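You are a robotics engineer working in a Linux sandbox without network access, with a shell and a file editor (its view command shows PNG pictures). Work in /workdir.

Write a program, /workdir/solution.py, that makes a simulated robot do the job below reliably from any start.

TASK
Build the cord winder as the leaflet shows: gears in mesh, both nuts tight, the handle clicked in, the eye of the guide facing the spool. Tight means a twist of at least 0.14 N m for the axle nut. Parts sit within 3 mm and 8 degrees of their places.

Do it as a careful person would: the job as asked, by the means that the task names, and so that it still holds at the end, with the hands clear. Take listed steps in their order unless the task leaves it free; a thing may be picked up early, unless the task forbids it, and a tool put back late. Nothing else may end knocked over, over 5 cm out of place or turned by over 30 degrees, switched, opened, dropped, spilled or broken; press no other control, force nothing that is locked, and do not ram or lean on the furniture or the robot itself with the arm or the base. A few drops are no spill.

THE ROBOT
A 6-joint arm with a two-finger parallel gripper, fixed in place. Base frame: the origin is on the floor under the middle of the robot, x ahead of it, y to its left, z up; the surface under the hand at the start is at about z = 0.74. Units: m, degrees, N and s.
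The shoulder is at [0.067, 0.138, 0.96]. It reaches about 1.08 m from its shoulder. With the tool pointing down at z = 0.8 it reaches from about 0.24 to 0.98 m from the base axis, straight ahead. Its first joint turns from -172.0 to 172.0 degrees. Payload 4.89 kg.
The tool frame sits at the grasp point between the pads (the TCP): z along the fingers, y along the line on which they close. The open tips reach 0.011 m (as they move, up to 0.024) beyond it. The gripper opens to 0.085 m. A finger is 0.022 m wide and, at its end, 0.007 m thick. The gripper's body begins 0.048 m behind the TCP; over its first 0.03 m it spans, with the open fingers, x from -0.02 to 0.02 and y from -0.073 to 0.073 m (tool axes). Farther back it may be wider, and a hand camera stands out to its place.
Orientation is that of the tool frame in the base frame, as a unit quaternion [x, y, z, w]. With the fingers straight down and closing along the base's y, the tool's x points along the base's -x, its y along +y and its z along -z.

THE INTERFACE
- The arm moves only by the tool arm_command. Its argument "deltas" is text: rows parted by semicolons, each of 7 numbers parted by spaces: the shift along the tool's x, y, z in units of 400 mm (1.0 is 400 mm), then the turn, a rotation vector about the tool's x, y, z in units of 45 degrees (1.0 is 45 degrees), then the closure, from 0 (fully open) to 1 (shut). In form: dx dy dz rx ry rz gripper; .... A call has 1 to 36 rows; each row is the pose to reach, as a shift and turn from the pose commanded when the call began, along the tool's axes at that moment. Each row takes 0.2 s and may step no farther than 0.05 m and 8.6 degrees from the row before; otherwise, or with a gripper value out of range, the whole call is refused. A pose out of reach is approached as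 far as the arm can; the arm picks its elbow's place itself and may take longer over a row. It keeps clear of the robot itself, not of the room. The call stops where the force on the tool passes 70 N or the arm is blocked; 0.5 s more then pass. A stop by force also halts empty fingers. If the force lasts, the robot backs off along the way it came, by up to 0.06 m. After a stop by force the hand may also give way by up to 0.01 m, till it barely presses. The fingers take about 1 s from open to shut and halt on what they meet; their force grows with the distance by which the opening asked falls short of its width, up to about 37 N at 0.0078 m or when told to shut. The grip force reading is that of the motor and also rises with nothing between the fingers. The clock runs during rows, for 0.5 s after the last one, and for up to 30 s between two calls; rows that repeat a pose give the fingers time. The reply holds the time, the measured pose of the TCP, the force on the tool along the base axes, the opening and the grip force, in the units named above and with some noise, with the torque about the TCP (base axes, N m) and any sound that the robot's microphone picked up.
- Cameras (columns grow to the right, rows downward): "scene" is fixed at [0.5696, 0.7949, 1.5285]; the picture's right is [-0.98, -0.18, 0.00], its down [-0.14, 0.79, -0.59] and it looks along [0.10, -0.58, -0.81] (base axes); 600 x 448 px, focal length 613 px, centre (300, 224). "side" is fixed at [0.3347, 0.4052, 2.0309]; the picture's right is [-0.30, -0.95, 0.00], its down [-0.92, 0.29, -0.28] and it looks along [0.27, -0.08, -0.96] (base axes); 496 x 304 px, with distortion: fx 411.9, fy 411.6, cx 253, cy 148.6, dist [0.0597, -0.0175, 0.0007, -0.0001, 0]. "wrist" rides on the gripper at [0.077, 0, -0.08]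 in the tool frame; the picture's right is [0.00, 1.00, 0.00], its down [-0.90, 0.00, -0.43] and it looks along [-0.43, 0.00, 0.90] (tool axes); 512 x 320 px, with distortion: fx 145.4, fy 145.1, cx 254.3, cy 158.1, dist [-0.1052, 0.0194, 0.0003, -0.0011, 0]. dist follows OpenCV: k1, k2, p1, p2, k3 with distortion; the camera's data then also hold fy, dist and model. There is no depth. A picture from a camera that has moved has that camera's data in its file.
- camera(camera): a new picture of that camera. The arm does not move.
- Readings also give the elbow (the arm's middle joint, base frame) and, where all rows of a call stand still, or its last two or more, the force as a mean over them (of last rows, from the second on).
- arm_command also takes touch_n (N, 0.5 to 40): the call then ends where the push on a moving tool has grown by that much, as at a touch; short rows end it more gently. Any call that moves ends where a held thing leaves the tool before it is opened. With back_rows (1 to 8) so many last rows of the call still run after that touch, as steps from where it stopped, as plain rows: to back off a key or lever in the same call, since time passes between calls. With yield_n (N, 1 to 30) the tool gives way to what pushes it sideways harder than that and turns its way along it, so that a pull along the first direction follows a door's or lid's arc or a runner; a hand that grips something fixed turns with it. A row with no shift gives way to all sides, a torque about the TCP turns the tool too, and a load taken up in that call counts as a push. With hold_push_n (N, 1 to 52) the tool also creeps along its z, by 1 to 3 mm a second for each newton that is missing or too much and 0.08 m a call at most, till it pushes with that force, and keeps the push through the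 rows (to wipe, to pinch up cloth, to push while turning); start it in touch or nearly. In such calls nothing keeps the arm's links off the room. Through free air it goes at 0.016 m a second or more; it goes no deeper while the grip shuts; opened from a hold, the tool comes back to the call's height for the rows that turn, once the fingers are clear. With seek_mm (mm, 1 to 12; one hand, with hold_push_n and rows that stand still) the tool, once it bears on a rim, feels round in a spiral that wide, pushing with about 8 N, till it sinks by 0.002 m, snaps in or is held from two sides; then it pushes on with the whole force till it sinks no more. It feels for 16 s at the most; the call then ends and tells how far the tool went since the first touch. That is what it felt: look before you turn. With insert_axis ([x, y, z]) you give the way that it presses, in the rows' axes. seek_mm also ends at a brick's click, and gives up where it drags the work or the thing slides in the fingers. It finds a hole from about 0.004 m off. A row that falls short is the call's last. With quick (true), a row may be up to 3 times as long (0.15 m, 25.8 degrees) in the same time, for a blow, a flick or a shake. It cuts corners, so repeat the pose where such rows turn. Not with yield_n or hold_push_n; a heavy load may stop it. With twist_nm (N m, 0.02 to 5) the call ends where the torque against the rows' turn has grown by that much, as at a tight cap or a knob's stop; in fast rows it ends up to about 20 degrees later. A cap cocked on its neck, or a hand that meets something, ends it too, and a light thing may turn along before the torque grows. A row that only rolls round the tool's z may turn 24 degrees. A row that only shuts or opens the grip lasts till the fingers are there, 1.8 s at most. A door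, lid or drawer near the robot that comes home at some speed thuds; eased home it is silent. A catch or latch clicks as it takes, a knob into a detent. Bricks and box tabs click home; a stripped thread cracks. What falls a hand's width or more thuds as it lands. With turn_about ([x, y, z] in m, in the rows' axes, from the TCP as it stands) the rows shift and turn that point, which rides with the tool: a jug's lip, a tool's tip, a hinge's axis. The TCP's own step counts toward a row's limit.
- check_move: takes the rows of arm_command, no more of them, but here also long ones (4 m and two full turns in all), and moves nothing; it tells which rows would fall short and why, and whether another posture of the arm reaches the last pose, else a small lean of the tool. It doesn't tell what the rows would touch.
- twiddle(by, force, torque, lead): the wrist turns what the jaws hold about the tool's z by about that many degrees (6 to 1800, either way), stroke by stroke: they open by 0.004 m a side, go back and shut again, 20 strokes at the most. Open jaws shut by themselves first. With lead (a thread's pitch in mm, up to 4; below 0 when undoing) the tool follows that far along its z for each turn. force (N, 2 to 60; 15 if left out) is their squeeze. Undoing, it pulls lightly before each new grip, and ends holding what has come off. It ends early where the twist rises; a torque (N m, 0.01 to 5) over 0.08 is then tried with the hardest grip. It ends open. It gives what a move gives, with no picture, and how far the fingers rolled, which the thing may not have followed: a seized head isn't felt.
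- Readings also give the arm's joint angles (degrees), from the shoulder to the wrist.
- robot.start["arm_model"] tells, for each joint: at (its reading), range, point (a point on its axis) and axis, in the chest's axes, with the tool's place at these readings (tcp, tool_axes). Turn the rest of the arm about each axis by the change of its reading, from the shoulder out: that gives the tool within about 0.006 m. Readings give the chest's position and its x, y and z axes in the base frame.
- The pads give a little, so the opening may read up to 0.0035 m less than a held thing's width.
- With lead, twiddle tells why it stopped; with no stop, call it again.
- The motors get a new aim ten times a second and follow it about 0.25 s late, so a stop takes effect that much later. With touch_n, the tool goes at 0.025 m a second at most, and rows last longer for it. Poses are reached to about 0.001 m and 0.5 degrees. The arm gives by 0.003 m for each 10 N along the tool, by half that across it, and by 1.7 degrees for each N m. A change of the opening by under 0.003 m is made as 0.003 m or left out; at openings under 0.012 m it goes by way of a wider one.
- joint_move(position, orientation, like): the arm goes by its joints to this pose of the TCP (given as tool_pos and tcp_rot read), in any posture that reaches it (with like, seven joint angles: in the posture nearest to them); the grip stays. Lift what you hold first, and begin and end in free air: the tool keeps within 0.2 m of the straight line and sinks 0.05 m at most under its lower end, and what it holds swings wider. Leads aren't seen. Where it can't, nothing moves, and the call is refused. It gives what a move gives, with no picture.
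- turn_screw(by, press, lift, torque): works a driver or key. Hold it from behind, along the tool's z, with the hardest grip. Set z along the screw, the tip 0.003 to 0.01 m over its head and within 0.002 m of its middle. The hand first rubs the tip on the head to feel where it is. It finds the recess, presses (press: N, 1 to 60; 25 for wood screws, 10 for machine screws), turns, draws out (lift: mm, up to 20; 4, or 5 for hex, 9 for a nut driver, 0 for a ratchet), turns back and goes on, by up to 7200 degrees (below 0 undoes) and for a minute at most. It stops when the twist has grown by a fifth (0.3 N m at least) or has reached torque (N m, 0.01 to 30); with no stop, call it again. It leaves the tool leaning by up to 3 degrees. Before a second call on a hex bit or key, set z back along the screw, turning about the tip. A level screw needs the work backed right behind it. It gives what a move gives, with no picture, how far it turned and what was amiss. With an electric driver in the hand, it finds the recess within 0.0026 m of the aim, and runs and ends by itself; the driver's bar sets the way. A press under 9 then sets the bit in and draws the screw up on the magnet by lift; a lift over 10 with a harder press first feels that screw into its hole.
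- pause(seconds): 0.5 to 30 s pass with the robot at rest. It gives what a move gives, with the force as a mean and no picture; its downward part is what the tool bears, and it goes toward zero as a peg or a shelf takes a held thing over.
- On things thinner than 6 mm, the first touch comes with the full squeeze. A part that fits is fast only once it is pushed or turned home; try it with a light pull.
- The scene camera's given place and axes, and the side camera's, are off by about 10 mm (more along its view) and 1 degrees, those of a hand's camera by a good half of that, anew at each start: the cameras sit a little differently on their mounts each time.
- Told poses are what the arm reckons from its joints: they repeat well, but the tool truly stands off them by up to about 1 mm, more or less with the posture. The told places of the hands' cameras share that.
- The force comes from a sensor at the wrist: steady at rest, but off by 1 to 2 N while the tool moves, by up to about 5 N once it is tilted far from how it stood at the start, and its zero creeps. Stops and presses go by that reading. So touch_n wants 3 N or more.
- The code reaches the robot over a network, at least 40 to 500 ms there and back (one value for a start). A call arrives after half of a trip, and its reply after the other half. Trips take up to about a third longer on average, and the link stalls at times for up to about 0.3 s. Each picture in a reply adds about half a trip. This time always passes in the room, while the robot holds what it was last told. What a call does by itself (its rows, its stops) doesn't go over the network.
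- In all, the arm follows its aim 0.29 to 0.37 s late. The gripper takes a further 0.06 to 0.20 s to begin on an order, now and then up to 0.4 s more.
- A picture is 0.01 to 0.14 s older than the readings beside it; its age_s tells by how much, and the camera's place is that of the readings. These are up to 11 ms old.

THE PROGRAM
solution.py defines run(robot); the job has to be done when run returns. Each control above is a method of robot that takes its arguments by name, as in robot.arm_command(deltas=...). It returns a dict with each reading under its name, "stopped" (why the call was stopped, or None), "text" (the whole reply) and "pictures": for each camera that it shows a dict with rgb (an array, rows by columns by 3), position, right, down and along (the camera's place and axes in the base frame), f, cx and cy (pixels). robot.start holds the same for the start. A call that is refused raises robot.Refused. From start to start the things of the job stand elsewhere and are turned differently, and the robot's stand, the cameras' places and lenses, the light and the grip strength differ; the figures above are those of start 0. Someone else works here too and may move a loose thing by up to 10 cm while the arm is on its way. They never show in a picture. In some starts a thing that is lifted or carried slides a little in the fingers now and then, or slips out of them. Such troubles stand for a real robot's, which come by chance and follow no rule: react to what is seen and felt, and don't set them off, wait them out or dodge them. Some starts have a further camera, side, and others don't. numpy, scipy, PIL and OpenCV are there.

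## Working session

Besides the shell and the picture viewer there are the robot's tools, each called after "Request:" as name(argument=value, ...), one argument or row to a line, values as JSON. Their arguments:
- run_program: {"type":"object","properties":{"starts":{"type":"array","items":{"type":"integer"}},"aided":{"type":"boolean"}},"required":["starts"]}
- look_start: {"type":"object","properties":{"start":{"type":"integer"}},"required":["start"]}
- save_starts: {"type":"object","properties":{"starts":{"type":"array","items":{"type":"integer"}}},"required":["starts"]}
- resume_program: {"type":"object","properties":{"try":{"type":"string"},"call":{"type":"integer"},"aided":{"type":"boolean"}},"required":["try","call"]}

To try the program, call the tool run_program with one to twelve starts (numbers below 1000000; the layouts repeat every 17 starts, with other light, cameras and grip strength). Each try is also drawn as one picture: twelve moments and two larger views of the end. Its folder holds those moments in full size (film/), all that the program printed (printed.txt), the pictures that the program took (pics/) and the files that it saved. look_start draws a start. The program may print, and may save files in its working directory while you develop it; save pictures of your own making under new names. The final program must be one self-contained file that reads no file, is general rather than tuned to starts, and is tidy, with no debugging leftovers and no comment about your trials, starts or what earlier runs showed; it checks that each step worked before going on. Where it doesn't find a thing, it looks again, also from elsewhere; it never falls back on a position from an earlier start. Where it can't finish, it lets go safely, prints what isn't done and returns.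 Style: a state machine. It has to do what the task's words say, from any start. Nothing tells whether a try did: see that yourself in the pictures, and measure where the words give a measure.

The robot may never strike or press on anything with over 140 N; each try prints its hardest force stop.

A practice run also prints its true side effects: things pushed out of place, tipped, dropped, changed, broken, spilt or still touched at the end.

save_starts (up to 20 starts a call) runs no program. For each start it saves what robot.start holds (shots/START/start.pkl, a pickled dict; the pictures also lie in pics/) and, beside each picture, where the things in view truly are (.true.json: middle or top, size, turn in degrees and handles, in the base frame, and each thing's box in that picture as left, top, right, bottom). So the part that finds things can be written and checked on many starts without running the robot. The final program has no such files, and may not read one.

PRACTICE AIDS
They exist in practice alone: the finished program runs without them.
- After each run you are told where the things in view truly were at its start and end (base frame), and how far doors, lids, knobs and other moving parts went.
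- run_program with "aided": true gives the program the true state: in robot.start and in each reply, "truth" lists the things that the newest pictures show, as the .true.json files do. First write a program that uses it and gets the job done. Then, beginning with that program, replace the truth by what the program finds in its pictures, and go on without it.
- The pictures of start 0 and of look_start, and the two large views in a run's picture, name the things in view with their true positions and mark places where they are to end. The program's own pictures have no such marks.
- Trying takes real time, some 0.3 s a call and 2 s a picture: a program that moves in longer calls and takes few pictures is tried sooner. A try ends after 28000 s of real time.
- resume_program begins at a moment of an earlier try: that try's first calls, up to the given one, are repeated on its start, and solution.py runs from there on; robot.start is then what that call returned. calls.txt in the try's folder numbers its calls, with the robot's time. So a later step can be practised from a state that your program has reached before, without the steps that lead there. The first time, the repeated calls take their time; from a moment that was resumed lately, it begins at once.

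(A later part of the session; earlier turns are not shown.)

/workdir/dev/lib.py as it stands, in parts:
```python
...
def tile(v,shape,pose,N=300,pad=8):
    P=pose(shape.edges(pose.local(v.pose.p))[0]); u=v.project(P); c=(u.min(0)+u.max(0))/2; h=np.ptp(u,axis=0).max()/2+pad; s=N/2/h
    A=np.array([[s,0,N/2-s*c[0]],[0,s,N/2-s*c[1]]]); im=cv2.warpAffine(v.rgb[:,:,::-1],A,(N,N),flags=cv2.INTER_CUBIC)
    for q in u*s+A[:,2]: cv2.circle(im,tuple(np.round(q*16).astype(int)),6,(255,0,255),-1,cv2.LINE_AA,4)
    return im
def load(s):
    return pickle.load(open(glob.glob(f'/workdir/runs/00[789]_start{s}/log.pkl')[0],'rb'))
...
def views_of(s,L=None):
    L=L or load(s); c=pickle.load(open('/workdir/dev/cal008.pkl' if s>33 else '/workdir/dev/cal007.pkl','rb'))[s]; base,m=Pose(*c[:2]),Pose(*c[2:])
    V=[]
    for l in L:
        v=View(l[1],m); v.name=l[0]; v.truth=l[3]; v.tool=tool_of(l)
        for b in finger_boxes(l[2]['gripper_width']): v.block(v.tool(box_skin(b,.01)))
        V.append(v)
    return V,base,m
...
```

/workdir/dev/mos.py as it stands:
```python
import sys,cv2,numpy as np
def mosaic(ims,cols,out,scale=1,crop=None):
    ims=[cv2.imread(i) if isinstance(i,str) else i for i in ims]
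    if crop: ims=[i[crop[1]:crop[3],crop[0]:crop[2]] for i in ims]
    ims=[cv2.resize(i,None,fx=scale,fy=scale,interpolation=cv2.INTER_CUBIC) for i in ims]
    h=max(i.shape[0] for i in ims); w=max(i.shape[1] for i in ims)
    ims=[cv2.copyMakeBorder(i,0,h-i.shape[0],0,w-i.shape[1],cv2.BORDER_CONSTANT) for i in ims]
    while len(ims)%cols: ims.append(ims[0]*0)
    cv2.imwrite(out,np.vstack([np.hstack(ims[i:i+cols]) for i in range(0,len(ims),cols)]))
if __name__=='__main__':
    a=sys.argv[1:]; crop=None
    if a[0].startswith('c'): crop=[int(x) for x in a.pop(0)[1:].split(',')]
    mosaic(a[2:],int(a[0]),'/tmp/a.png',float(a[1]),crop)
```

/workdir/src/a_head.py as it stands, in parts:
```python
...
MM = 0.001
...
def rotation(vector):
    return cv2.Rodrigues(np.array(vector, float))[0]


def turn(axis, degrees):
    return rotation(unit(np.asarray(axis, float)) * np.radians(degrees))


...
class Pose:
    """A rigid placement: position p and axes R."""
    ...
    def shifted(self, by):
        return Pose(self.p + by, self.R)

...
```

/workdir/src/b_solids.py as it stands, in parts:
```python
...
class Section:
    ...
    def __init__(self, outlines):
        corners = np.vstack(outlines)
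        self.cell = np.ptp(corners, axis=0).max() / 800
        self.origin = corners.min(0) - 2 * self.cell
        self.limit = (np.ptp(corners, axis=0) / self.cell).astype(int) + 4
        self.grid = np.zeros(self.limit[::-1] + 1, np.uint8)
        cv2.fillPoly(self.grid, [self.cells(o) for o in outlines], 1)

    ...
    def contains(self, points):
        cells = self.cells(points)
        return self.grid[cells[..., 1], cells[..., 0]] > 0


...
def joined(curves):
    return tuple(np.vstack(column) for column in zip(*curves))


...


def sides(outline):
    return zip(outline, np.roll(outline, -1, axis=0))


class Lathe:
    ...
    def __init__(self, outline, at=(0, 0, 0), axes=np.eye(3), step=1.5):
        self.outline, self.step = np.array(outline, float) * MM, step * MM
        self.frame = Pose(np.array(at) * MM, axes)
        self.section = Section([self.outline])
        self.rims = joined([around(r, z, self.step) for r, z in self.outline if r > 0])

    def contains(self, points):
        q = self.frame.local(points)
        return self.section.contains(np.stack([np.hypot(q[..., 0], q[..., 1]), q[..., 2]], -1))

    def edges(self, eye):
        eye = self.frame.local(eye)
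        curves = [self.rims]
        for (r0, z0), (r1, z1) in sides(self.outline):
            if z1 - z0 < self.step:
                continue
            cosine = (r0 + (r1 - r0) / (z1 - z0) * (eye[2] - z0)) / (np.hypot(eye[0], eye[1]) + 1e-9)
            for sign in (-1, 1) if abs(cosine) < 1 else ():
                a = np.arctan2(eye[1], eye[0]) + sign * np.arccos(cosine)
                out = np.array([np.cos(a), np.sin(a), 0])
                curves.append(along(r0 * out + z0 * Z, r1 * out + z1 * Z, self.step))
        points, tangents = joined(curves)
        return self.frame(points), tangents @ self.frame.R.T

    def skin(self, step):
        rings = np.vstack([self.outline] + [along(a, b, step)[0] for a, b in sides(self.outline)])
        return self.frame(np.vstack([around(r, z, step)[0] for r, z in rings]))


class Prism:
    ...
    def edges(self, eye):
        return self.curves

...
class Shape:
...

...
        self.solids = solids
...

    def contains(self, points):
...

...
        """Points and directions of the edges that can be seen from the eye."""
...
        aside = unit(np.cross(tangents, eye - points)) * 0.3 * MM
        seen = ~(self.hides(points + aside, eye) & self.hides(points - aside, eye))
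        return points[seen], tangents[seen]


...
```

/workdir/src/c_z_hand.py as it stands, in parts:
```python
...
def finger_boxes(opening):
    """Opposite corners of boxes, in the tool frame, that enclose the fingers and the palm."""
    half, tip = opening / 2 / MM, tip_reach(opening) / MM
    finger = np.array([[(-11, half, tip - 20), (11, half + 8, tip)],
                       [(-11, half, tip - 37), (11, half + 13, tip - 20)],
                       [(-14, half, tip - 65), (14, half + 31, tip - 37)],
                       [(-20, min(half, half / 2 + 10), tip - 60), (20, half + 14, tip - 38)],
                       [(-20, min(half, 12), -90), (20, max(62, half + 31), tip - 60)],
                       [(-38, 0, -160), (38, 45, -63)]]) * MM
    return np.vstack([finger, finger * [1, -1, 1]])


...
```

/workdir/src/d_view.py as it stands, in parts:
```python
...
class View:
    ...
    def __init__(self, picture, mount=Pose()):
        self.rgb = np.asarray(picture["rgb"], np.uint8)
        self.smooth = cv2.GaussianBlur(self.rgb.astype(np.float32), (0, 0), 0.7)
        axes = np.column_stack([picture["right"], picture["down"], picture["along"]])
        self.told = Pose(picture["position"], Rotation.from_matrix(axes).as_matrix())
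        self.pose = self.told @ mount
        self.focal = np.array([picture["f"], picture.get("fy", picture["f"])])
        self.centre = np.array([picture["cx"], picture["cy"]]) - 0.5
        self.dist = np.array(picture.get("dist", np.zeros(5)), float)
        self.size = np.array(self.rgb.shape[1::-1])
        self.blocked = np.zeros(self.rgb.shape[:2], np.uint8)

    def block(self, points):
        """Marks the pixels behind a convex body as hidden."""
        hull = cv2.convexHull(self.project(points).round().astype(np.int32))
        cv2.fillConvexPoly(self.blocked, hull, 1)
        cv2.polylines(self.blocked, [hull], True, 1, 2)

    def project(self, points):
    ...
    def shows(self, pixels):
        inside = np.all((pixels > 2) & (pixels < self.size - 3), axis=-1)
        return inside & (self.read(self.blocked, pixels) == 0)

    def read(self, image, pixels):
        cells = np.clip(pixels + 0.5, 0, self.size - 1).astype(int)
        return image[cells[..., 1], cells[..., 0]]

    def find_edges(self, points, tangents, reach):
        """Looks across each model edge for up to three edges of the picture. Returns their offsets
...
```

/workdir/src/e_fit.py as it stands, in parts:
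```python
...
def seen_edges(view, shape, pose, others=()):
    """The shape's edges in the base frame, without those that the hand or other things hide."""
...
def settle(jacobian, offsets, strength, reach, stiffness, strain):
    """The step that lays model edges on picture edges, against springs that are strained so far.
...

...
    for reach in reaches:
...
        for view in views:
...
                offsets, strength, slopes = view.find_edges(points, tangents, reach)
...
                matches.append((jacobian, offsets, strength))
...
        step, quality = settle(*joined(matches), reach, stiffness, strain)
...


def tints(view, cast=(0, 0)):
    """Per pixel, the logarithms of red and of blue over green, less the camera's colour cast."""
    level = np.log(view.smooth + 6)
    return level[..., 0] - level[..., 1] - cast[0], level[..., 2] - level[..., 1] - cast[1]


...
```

View /tmp/a.png

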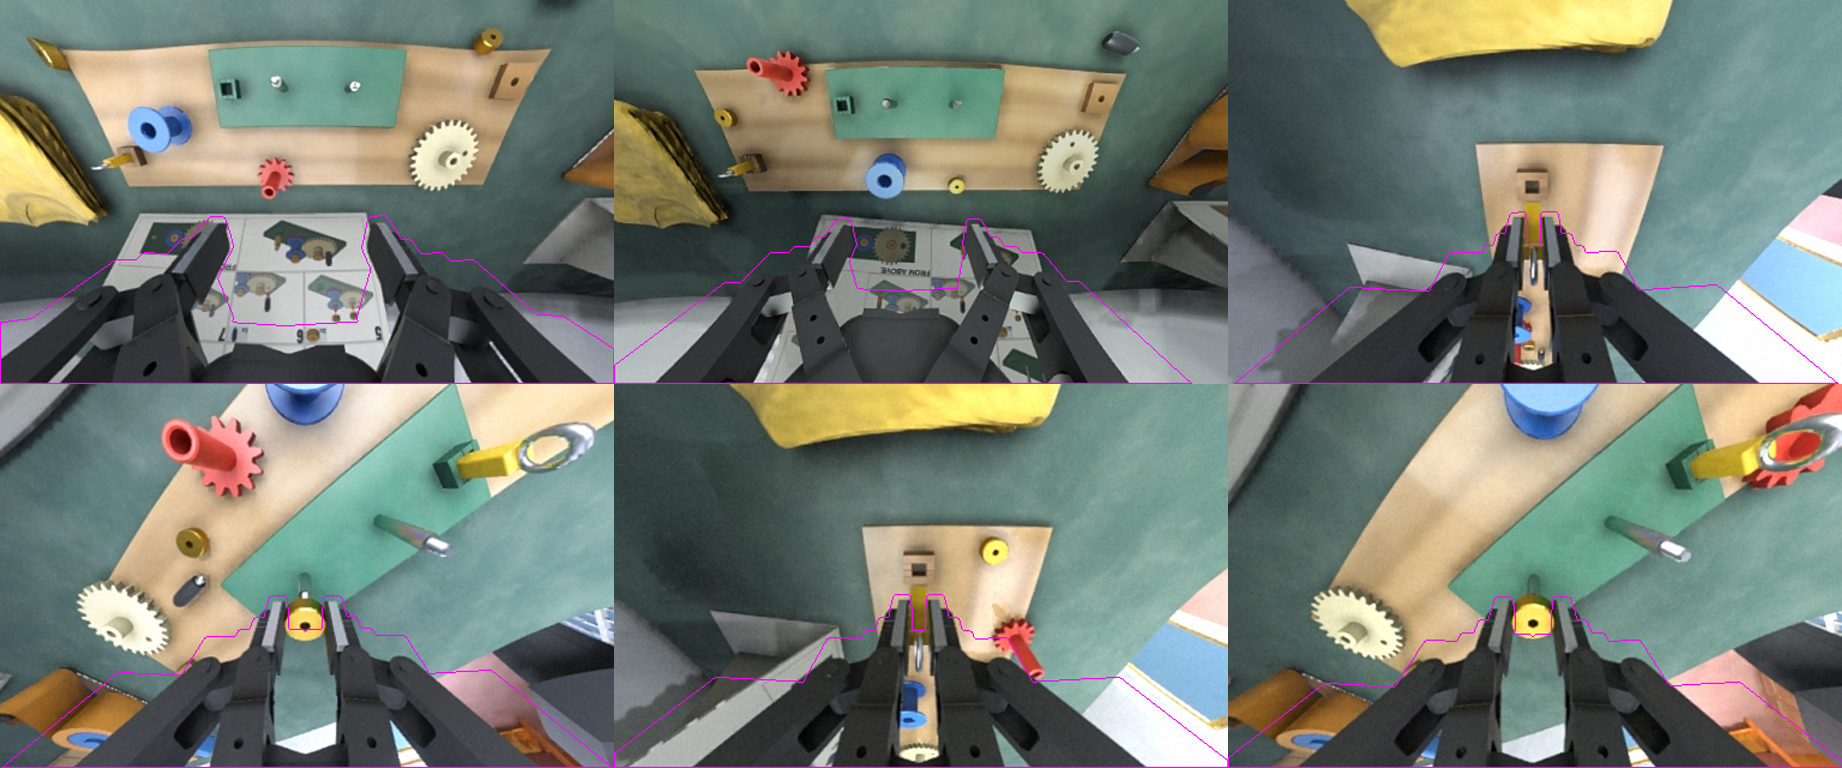

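```bash
cd /workdir; python3 - <<'E'
s=open('src/c_z_hand.py').read()
s=s.replace("[(-20, max(half - 12, 0), tip - 60), (20, half + 14, tip - 38)]","[(-20, min(half, half / 2 + 10), tip - 60), (20, half + 14, tip - 38)]").replace("[(-20, 0, -90)","[(-20, min(half, 12), -90)")
open('src/c_z_hand.py','w').write(s)
s=open('src/d_view.py').read()
s=s.replace("True, 1, 4)","True, 1, 2)")
s=s.replace('''        self.smooth = cv2.GaussianBlur(self.rgb.astype(np.float32), (0, 0), 0.7)
''','''        self.smooth = cv2.GaussianBlur(self.rgb.astype(np.float32), (0, 0), 0.7)
''')
open('src/d_view.py','w').write(s)
s=open('src/b_solids.py').read()
s=s.replace('''        self.solids = solids
''','''        self.solids = solids
        self.points = np.vstack([solid.skin(step * MM) for solid in solids])
        self.middle = (self.points.min(0) + self.points.max(0)) / 2
        self.radius = np.linalg.norm(self.points - self.middle, axis=1).max()
''').replace("def __init__(self, *solids):","def __init__(self, *solids, step=1.5):")
s=s.replace('''    def edges(self, eye):
        """Points and directions of the edges that can be seen from the eye."""
        points, tangents = joined([solid.edges(eye) for solid in self.solids])
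''','''    def edges(self, eye, most=2000):
        """Points and directions of the edges that can be seen from the eye."""
        points, tangents = (thinned(column, most) for column in joined([s.edges(eye) for s in self.solids]))
''')
s=s.replace('''
    def skin(self, step):
        return np.vstack([solid.skin(step) for solid in self.solids])
''','')
s=s.replace('''def sides(''','''def thinned(points, most):
    return points[np.linspace(0, len(points) - 1, min(most, len(points))).astype(int)]


def sides(''')
open('src/b_solids.py','w').write(s)
s=open('src/e_fit.py').read()
s=s.replace('''def tints(''','''def refine(views, shape, prior, play, reaches=(4, 2, 2), others=(), axes=np.eye(3)):
    """Fits a shape's pose to its edges. Play is how far it may be from the prior: three shifts
    in mm and three turns in degrees, on the given axes. Returns the pose and the fit's quality."""
    stiffness = np.r_[np.multiply(play[:3], MM), np.radians(play[3:])] ** -2 * 16
    pose, quality = prior, 0.0
    for reach in reaches:
        middle, matches = pose(shape.middle), []
        for view in views:
            points, tangents = seen_edges(view, shape, pose, others)
            if len(points) > 12:
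                offsets, strength, slopes = view.find_edges(points, tangents, reach)
                jacobian = np.hstack([slopes @ axes, np.cross(points - middle, slopes) @ axes])
                matches.append((jacobian, offsets, strength))
        if not matches:
            return prior, 0.0
        turned = Rotation.from_matrix(pose.R @ prior.R.T).as_rotvec()
        strain = np.r_[(middle - prior(shape.middle)) @ axes, turned @ axes]
        step, quality = settle(*joined(matches), reach, stiffness, strain)
        pose = pose.turned(rotation(axes @ step[3:]), middle).shifted(axes @ step[:3])
    return pose, quality


def tints(''')
open('src/e_fit.py','w').write(s)
E
cd dev; cat >> lib.py <<'E'
SH={'large gear':LARGE_GEAR_SHAPE,'small gear':SMALL_GEAR_SHAPE,'cord spool':SPOOL_SHAPE,'axle nut':NUT_SHAPE,'crank handle':HANDLE_SHAPE,'cord guide':GUIDE_SHAPE}
def close_pairs(V):
    C=[v for v in V if v.name.startswith('close')]
    for a,b in zip(C[::2],C[1::2]):
        n=a.name[6:]; c=[t for t in b.truth if t['name']==n]
        if c: yield n,[a,b],min(c,key=lambda t:np.linalg.norm((t['centre']-b.tool.p)[:2]))
E
cat > t_fit.py <<'E'
from lib import *
res={}; err={}
for s in range(34,51):
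    V,base,m=views_of(s)
    g=np.array([t for t in V[0].truth if 'guide' in t['name']][0]['centre'])+[-.0803,.27,0]; g[2]=.765
    for n,P,t in close_pairs(V):
        sh=SH[n]; c=np.array(t['centre'])
        if t['tilt']<3: Rs=[turn(Z,t['yaw']+(15 if 'small' in n else 0))]
        else: Rs=[turn(turn(Z,a)@X,t['tilt'])@turn(Z,y) for a in range(0,360,20) for y in ((0,10,20) if 'small' in n else (0,))]
        p,q=max((refine(P,sh,Pose(c-R@sh.middle,R),(5,5,5,15,15,15)) for R in Rs),key=lambda r:r[1])
        res.setdefault(s,[]).append((n,p.p,p.R,q))
        err.setdefault(n,[]).append(np.r_[(p(sh.middle)-c)*1e3,(p(sh.middle)-c-base.p+g)*1e3,p.tilt-t['tilt'],q])
for n,e in err.items(): e=np.array(e); print(n,'\n mean',e.mean(0),'\n std ',e.std(0),'minq %.2f'%e[:,-1].min(), 'max tilt err',abs(e[:,-2]).max())
pickle.dump(res,open('fit008.pkl','wb'))
E
time python3 t_fit.py
```

```text
large gear 
 mean [ 0.01 -0.01  0.99 -0.32  0.22 -0.26  0.17  0.58] 
 std  [0.52 0.6  0.52 0.2  0.2  0.28 0.07 0.05] minq 0.48 max tilt err 0.3320535308795522
crank handle 
 mean [ 0.04 -0.01  0.78 -0.3   0.22 -0.47 -1.15  0.48] 
 std  [0.74 0.58 0.52 0.56 0.47 0.57 1.04 0.1 ] minq 0.24 max tilt err 3.0387783129507113
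axle nut 
 mean [ 0.16 -0.03  0.36 -0.18  0.21 -0.89  2.1   0.58] 
 std  [0.58 0.79 0.89 0.41 0.34 0.7  2.25 0.05] minq 0.45 max tilt err 6.2197829193057625
small gear 
 mean [-0.03 -0.11  1.26 -0.37  0.12  0.01  0.17  0.59] 
 std  [0.42 0.59 0.64 0.23 0.18 0.46 0.23 0.06] minq 0.44 max tilt err 0.637592999589387
cord spool 
 mean [ 0.11  0.05  0.34 -0.23  0.28 -0.91  0.25  0.62] 
 std  [0.44 0.61 0.52 0.18 0.17 0.32 0.13 0.04] minq 0.50 max tilt err 0.4961158925799404
cord guide 
 mean [ 0.5  -0.05  2.53  0.16  0.19  1.28  3.21  0.38] 
 std  [0.44 0.49 0.9  0.46 0.17 0.99 0.67 0.04] minq 0.31 max tilt err 4.460225928131998
real	0m9.427s
user	0m9.321s
sys	0m0.196s
```

```bash
cd /workdir/dev; cat > t_col.py <<'E'
from lib import *
res=pickle.load(open('fit008.pkl','rb')); S={}
for s in range(34,51):
    V,b,m=views_of(s)
    P=b(np.array([[x,y,0] for x in np.arange(-.1,.07,.005) for y in (-.03,.03)])); Q=b(np.array([[x,y,-.016] for x in np.arange(-.25,.25,.01) for y in (.055,.09,.125)])); Tt=b(np.array([[x,y,-.025] for x in np.arange(-.35,.35,.01) for y in (-.08,-.1,.15)]))
    def samp(P,VV):
        o=[]
        for v in VV:
            u=v.project(P); u=u[v.shows(u)]; c=np.log(v.read(v.smooth,u)+6); o.append(np.c_[c[:,0]-c[:,1],c[:,2]-c[:,1],c[:,1]])
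        return np.vstack(o)
    g,w,t=[samp(p,V[1:9]) for p in (P,Q,Tt)]
    mg,mw,mt=[np.median(x,0) for x in (g,w,t)]
    print(s,mg,mw,mt,np.array([np.median(samp(P,[v])[:,2]) for v in V[1:9]]))
    cast=(mg+mw)/2-[-.10,-.175,0]
    for n,x in (('base',g),('wood',w),('table',t)): S.setdefault(n,[]).append(x-cast)
    for n,p,R,q in res[s]:
        sh=SH[n]; pts=np.random.default_rng(0).uniform(sh.points.min(0),sh.points.max(0),(3000,3)); ok=np.all([sh.contains(pts+d*.002) for d in (X,-X,Y,-Y,Z,-Z)],0)
        S.setdefault(n,[]).append(samp(Pose(p,R)(pts[ok][:60]),V[1:9])-cast)
ims=[]
for n,x in S.items():
    x=np.vstack(x); print(n,*np.percentile(x,[10,30,50,70,90],axis=0).T)
    h=np.histogram2d(x[:,1],x[:,0],(300,300),[(-1.8,1.2),(-1.2,1.8)])[0]; im=cv2.applyColorMap((np.log1p(h)/np.log1p(h.max())*255).astype(np.uint8),cv2.COLORMAP_INFERNO); im[180]=90; im[:,120]=90; im[30::50,::4]=70; im[::4,20::50]=70; cv2.putText(im,n,(150,290),0,.6,(255,255,255)); ims.append(im)
mosaic(ims,5,'/tmp/a.png')
E
python3 t_col.py
```

```text
34 [-0.43 -0.11  5.22] [ 0.09 -0.19  5.11] [-0.28 -0.03  4.98] [5.26 5.22 5.22 5.17 5.25 5.18 5.12 5.27]
35 [-0.33 -0.09  5.15] [ 0.12 -0.16  5.21] [-0.21 -0.03  4.87] [5.22 5.16 5.08 5.13 5.16 5.09 5.21 5.24]
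36 [-0.37 -0.09  5.14] [ 0.09 -0.17  5.19] [-0.25 -0.03  4.86] [5.3  5.18 5.07 5.1  5.15 5.08 5.1  5.25]
37 [-0.4  -0.16  5.15] [ 0.12 -0.25  5.04] [-0.23 -0.08  4.89] [5.28 5.08 5.28 5.08 5.21 5.11 4.98 5.23]
38 [-0.33 -0.1   5.1 ] [ 0.11 -0.17  5.19] [-0.22 -0.04  4.85] [5.27 5.08 5.09 4.98 5.14 5.05 5.07 5.17]
39 [-0.42 -0.08  4.57] [ 0.12 -0.12  4.5 ] [-0.23  0.01  4.42] [4.67 4.55 4.55 4.54 4.61 4.63 4.51 4.55]
40 [-0.35 -0.07  5.05] [ 0.11 -0.16  5.09] [-0.23 -0.01  4.81] [5.22 4.99 5.04 4.96 5.06 5.06 5.06 5.16]
41 [-0.3  -0.14  5.09] [ 0.17 -0.24  5.17] [-0.17 -0.08  4.83] [5.24 5.06 5.02 5.07 5.18 5.1  5.03 5.15]
42 [-0.3  -0.13  5.12] [ 0.15 -0.23  5.15] [-0.19 -0.08  4.89] [5.3  5.09 5.07 5.14 5.14 5.09 5.13 5.2 ]
43 [-0.26 -0.15  5.18] [ 0.19 -0.26  5.23] [-0.15 -0.1   4.93] [5.31 5.17 5.16 5.11 5.2  5.21 5.16 5.24]
44 [-0.36 -0.13  5.18] [ 0.12 -0.23  5.26] [-0.22 -0.06  4.92] [5.28 5.16 5.15 5.22 5.17 5.15 4.98 5.32]
45 [-0.31 -0.15  5.08] [ 0.15 -0.26  5.11] [-0.19 -0.1   4.84] [5.19 5.12 5.07 5.06 5.14 5.02 5.03 5.09]
46 [-0.37 -0.1   5.2 ] [ 0.09 -0.18  5.27] [-0.26 -0.04  4.96] [5.2  5.16 5.18 5.19 5.24 5.21 5.2  5.39]
47 [-0.33 -0.09  5.1 ] [ 0.13 -0.21  5.22] [-0.22 -0.04  4.85] [5.29 5.06 5.05 5.05 5.14 5.13 5.11 5.19]
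48 [-0.35 -0.2   4.96] [ 0.16 -0.23  5.02] [-0.16 -0.1   4.67] [5.05 4.9  4.84 4.98 4.96 4.87 4.98 5.09]
49 [-0.4  -0.02  5.14] [ 0.05 -0.08  5.21] [-0.27  0.04  4.89] [5.24 5.06 5.06 5.14 5.17 5.09 5.15 5.21]
50 [-0.33 -0.14  5.14] [ 0.13 -0.2   5.16] [-0.19 -0.07  4.9 ] [5.33 5.14 5.02 4.9  5.18 5.05 5.2  5.31]
base [-0.46 -0.39 -0.34 -0.3  -0.25] [-0.18 -0.16 -0.14 -0.12 -0.11] [-0.13 -0.06 -0.02  0.04  0.12]
wood [0.03 0.11 0.13 0.16 0.18] [-0.31 -0.26 -0.21 -0.18 -0.11] [-0.29 -0.07  0.02  0.11  0.23]
table [-0.24 -0.22 -0.21 -0.19 -0.16] [-0.09 -0.08 -0.07 -0.06 -0.05] [-0.55 -0.37 -0.28 -0.2  -0.09]
large gear [0.01 0.02 0.03 0.04 0.06] [-0.22 -0.2  -0.19 -0.17 -0.15] [0.02 0.21 0.27 0.32 0.38]
crank handle [-0.05 -0.03 -0.02 -0.01  0.04] [-0.04  0.01  0.02  0.04  0.05] [-1.05 -0.82 -0.69 -0.54 -0.3 ]
axle nut [0.   0.09 0.18 0.22 0.29] [-1.04 -0.89 -0.76 -0.54 -0.18] [-0.59 -0.29 -0.07  0.21  0.39]
small gear [0.6  0.74 0.84 0.98 1.13] [-0.26 -0.17 -0.11 -0.08 -0.06] [-1.2  -0.89 -0.66 -0.49 -0.29]
cord spool [-0.59 -0.44 -0.37 -0.32 -0.24] [0.23 0.33 0.4  0.48 0.59] [-1.14 -0.82 -0.19  0.03  0.12]
cord guide [0.11 0.2  0.22 0.24 0.27] [-1.36 -1.15 -0.93 -0.68 -0.33] [-0.54 -0.36 -0.24 -0.14  0.04]
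```

View /tmp/a.png

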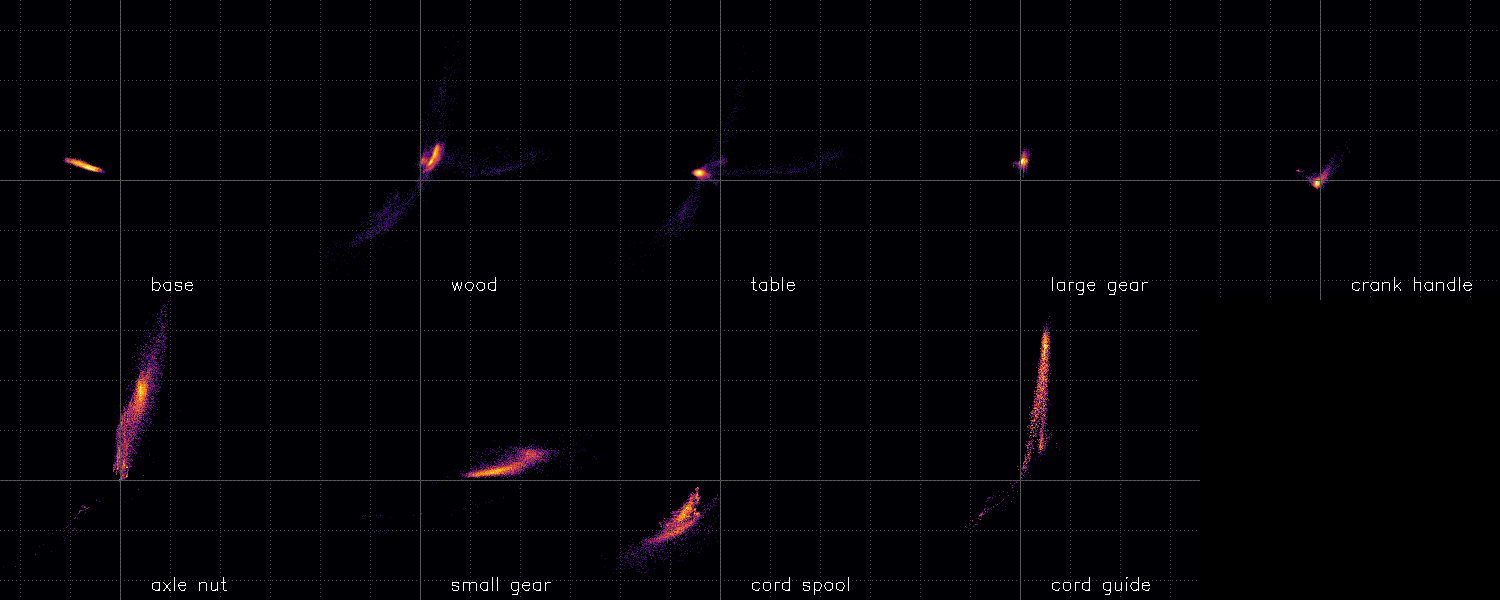

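```bash
cd /workdir; python3 - <<'E'
import json,glob
for s in (0,3,4,12):
  for f in glob.glob(f'shots/{s}/pics/*.true.json')+(glob.glob('start0/pics/*.true.json') if s==0 else []):
    d=json.load(open(f)); d=d if isinstance(d,list) else d.get('things',d)
    for t in d:
        if 'leaf' in t['name'] or (s==0 and 'guide' in t['name']): print(s,t)
E
cd dev; cat > v1.py <<'E'
from lib import *
res=pickle.load(open('fit008.pkl','rb')); ims=[]
for s in (35,37,42,47):
    V,b,m=views_of(s)
    for (n,P,t),r in zip(close_pairs(V),res[s]):
        if 'guide' in n: ims+=[tile(v,SH[n],b@Pose(GUIDE_STAND,turn(Z,90))) for v in P+[V[3]]]
        if 'handle' in n: ims+=[tile(v,SH[n],Pose(*r[1:3])) for v in P+[V[1]]]
mosaic(ims,6,'/tmp/a.png')
E
python3 v1.py
```

```text
0 {'name': 'cord guide', 'centre': [0.727, -0.02, 0.781], 'size': [0.012, 0.021, 0.064], 'yaw': 0.0, 'tilt': 0, 'foot_top_z': [0.749, 0.813], 'box': [204, 180, 213, 191]}
0 {'name': 'cord guide', 'centre': [0.727, -0.02, 0.781], 'size': [0.012, 0.021, 0.064], 'yaw': 0.0, 'tilt': 0, 'foot_top_z': [0.749, 0.813], 'box': [334, 104, 343, 110]}
0 {'name': 'cord guide', 'centre': [0.727, -0.02, 0.781], 'size': [0.012, 0.021, 0.064], 'yaw': 0.0, 'tilt': 0, 'foot_top_z': [0.749, 0.813], 'box': [296, 81, 304, 106]}
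```

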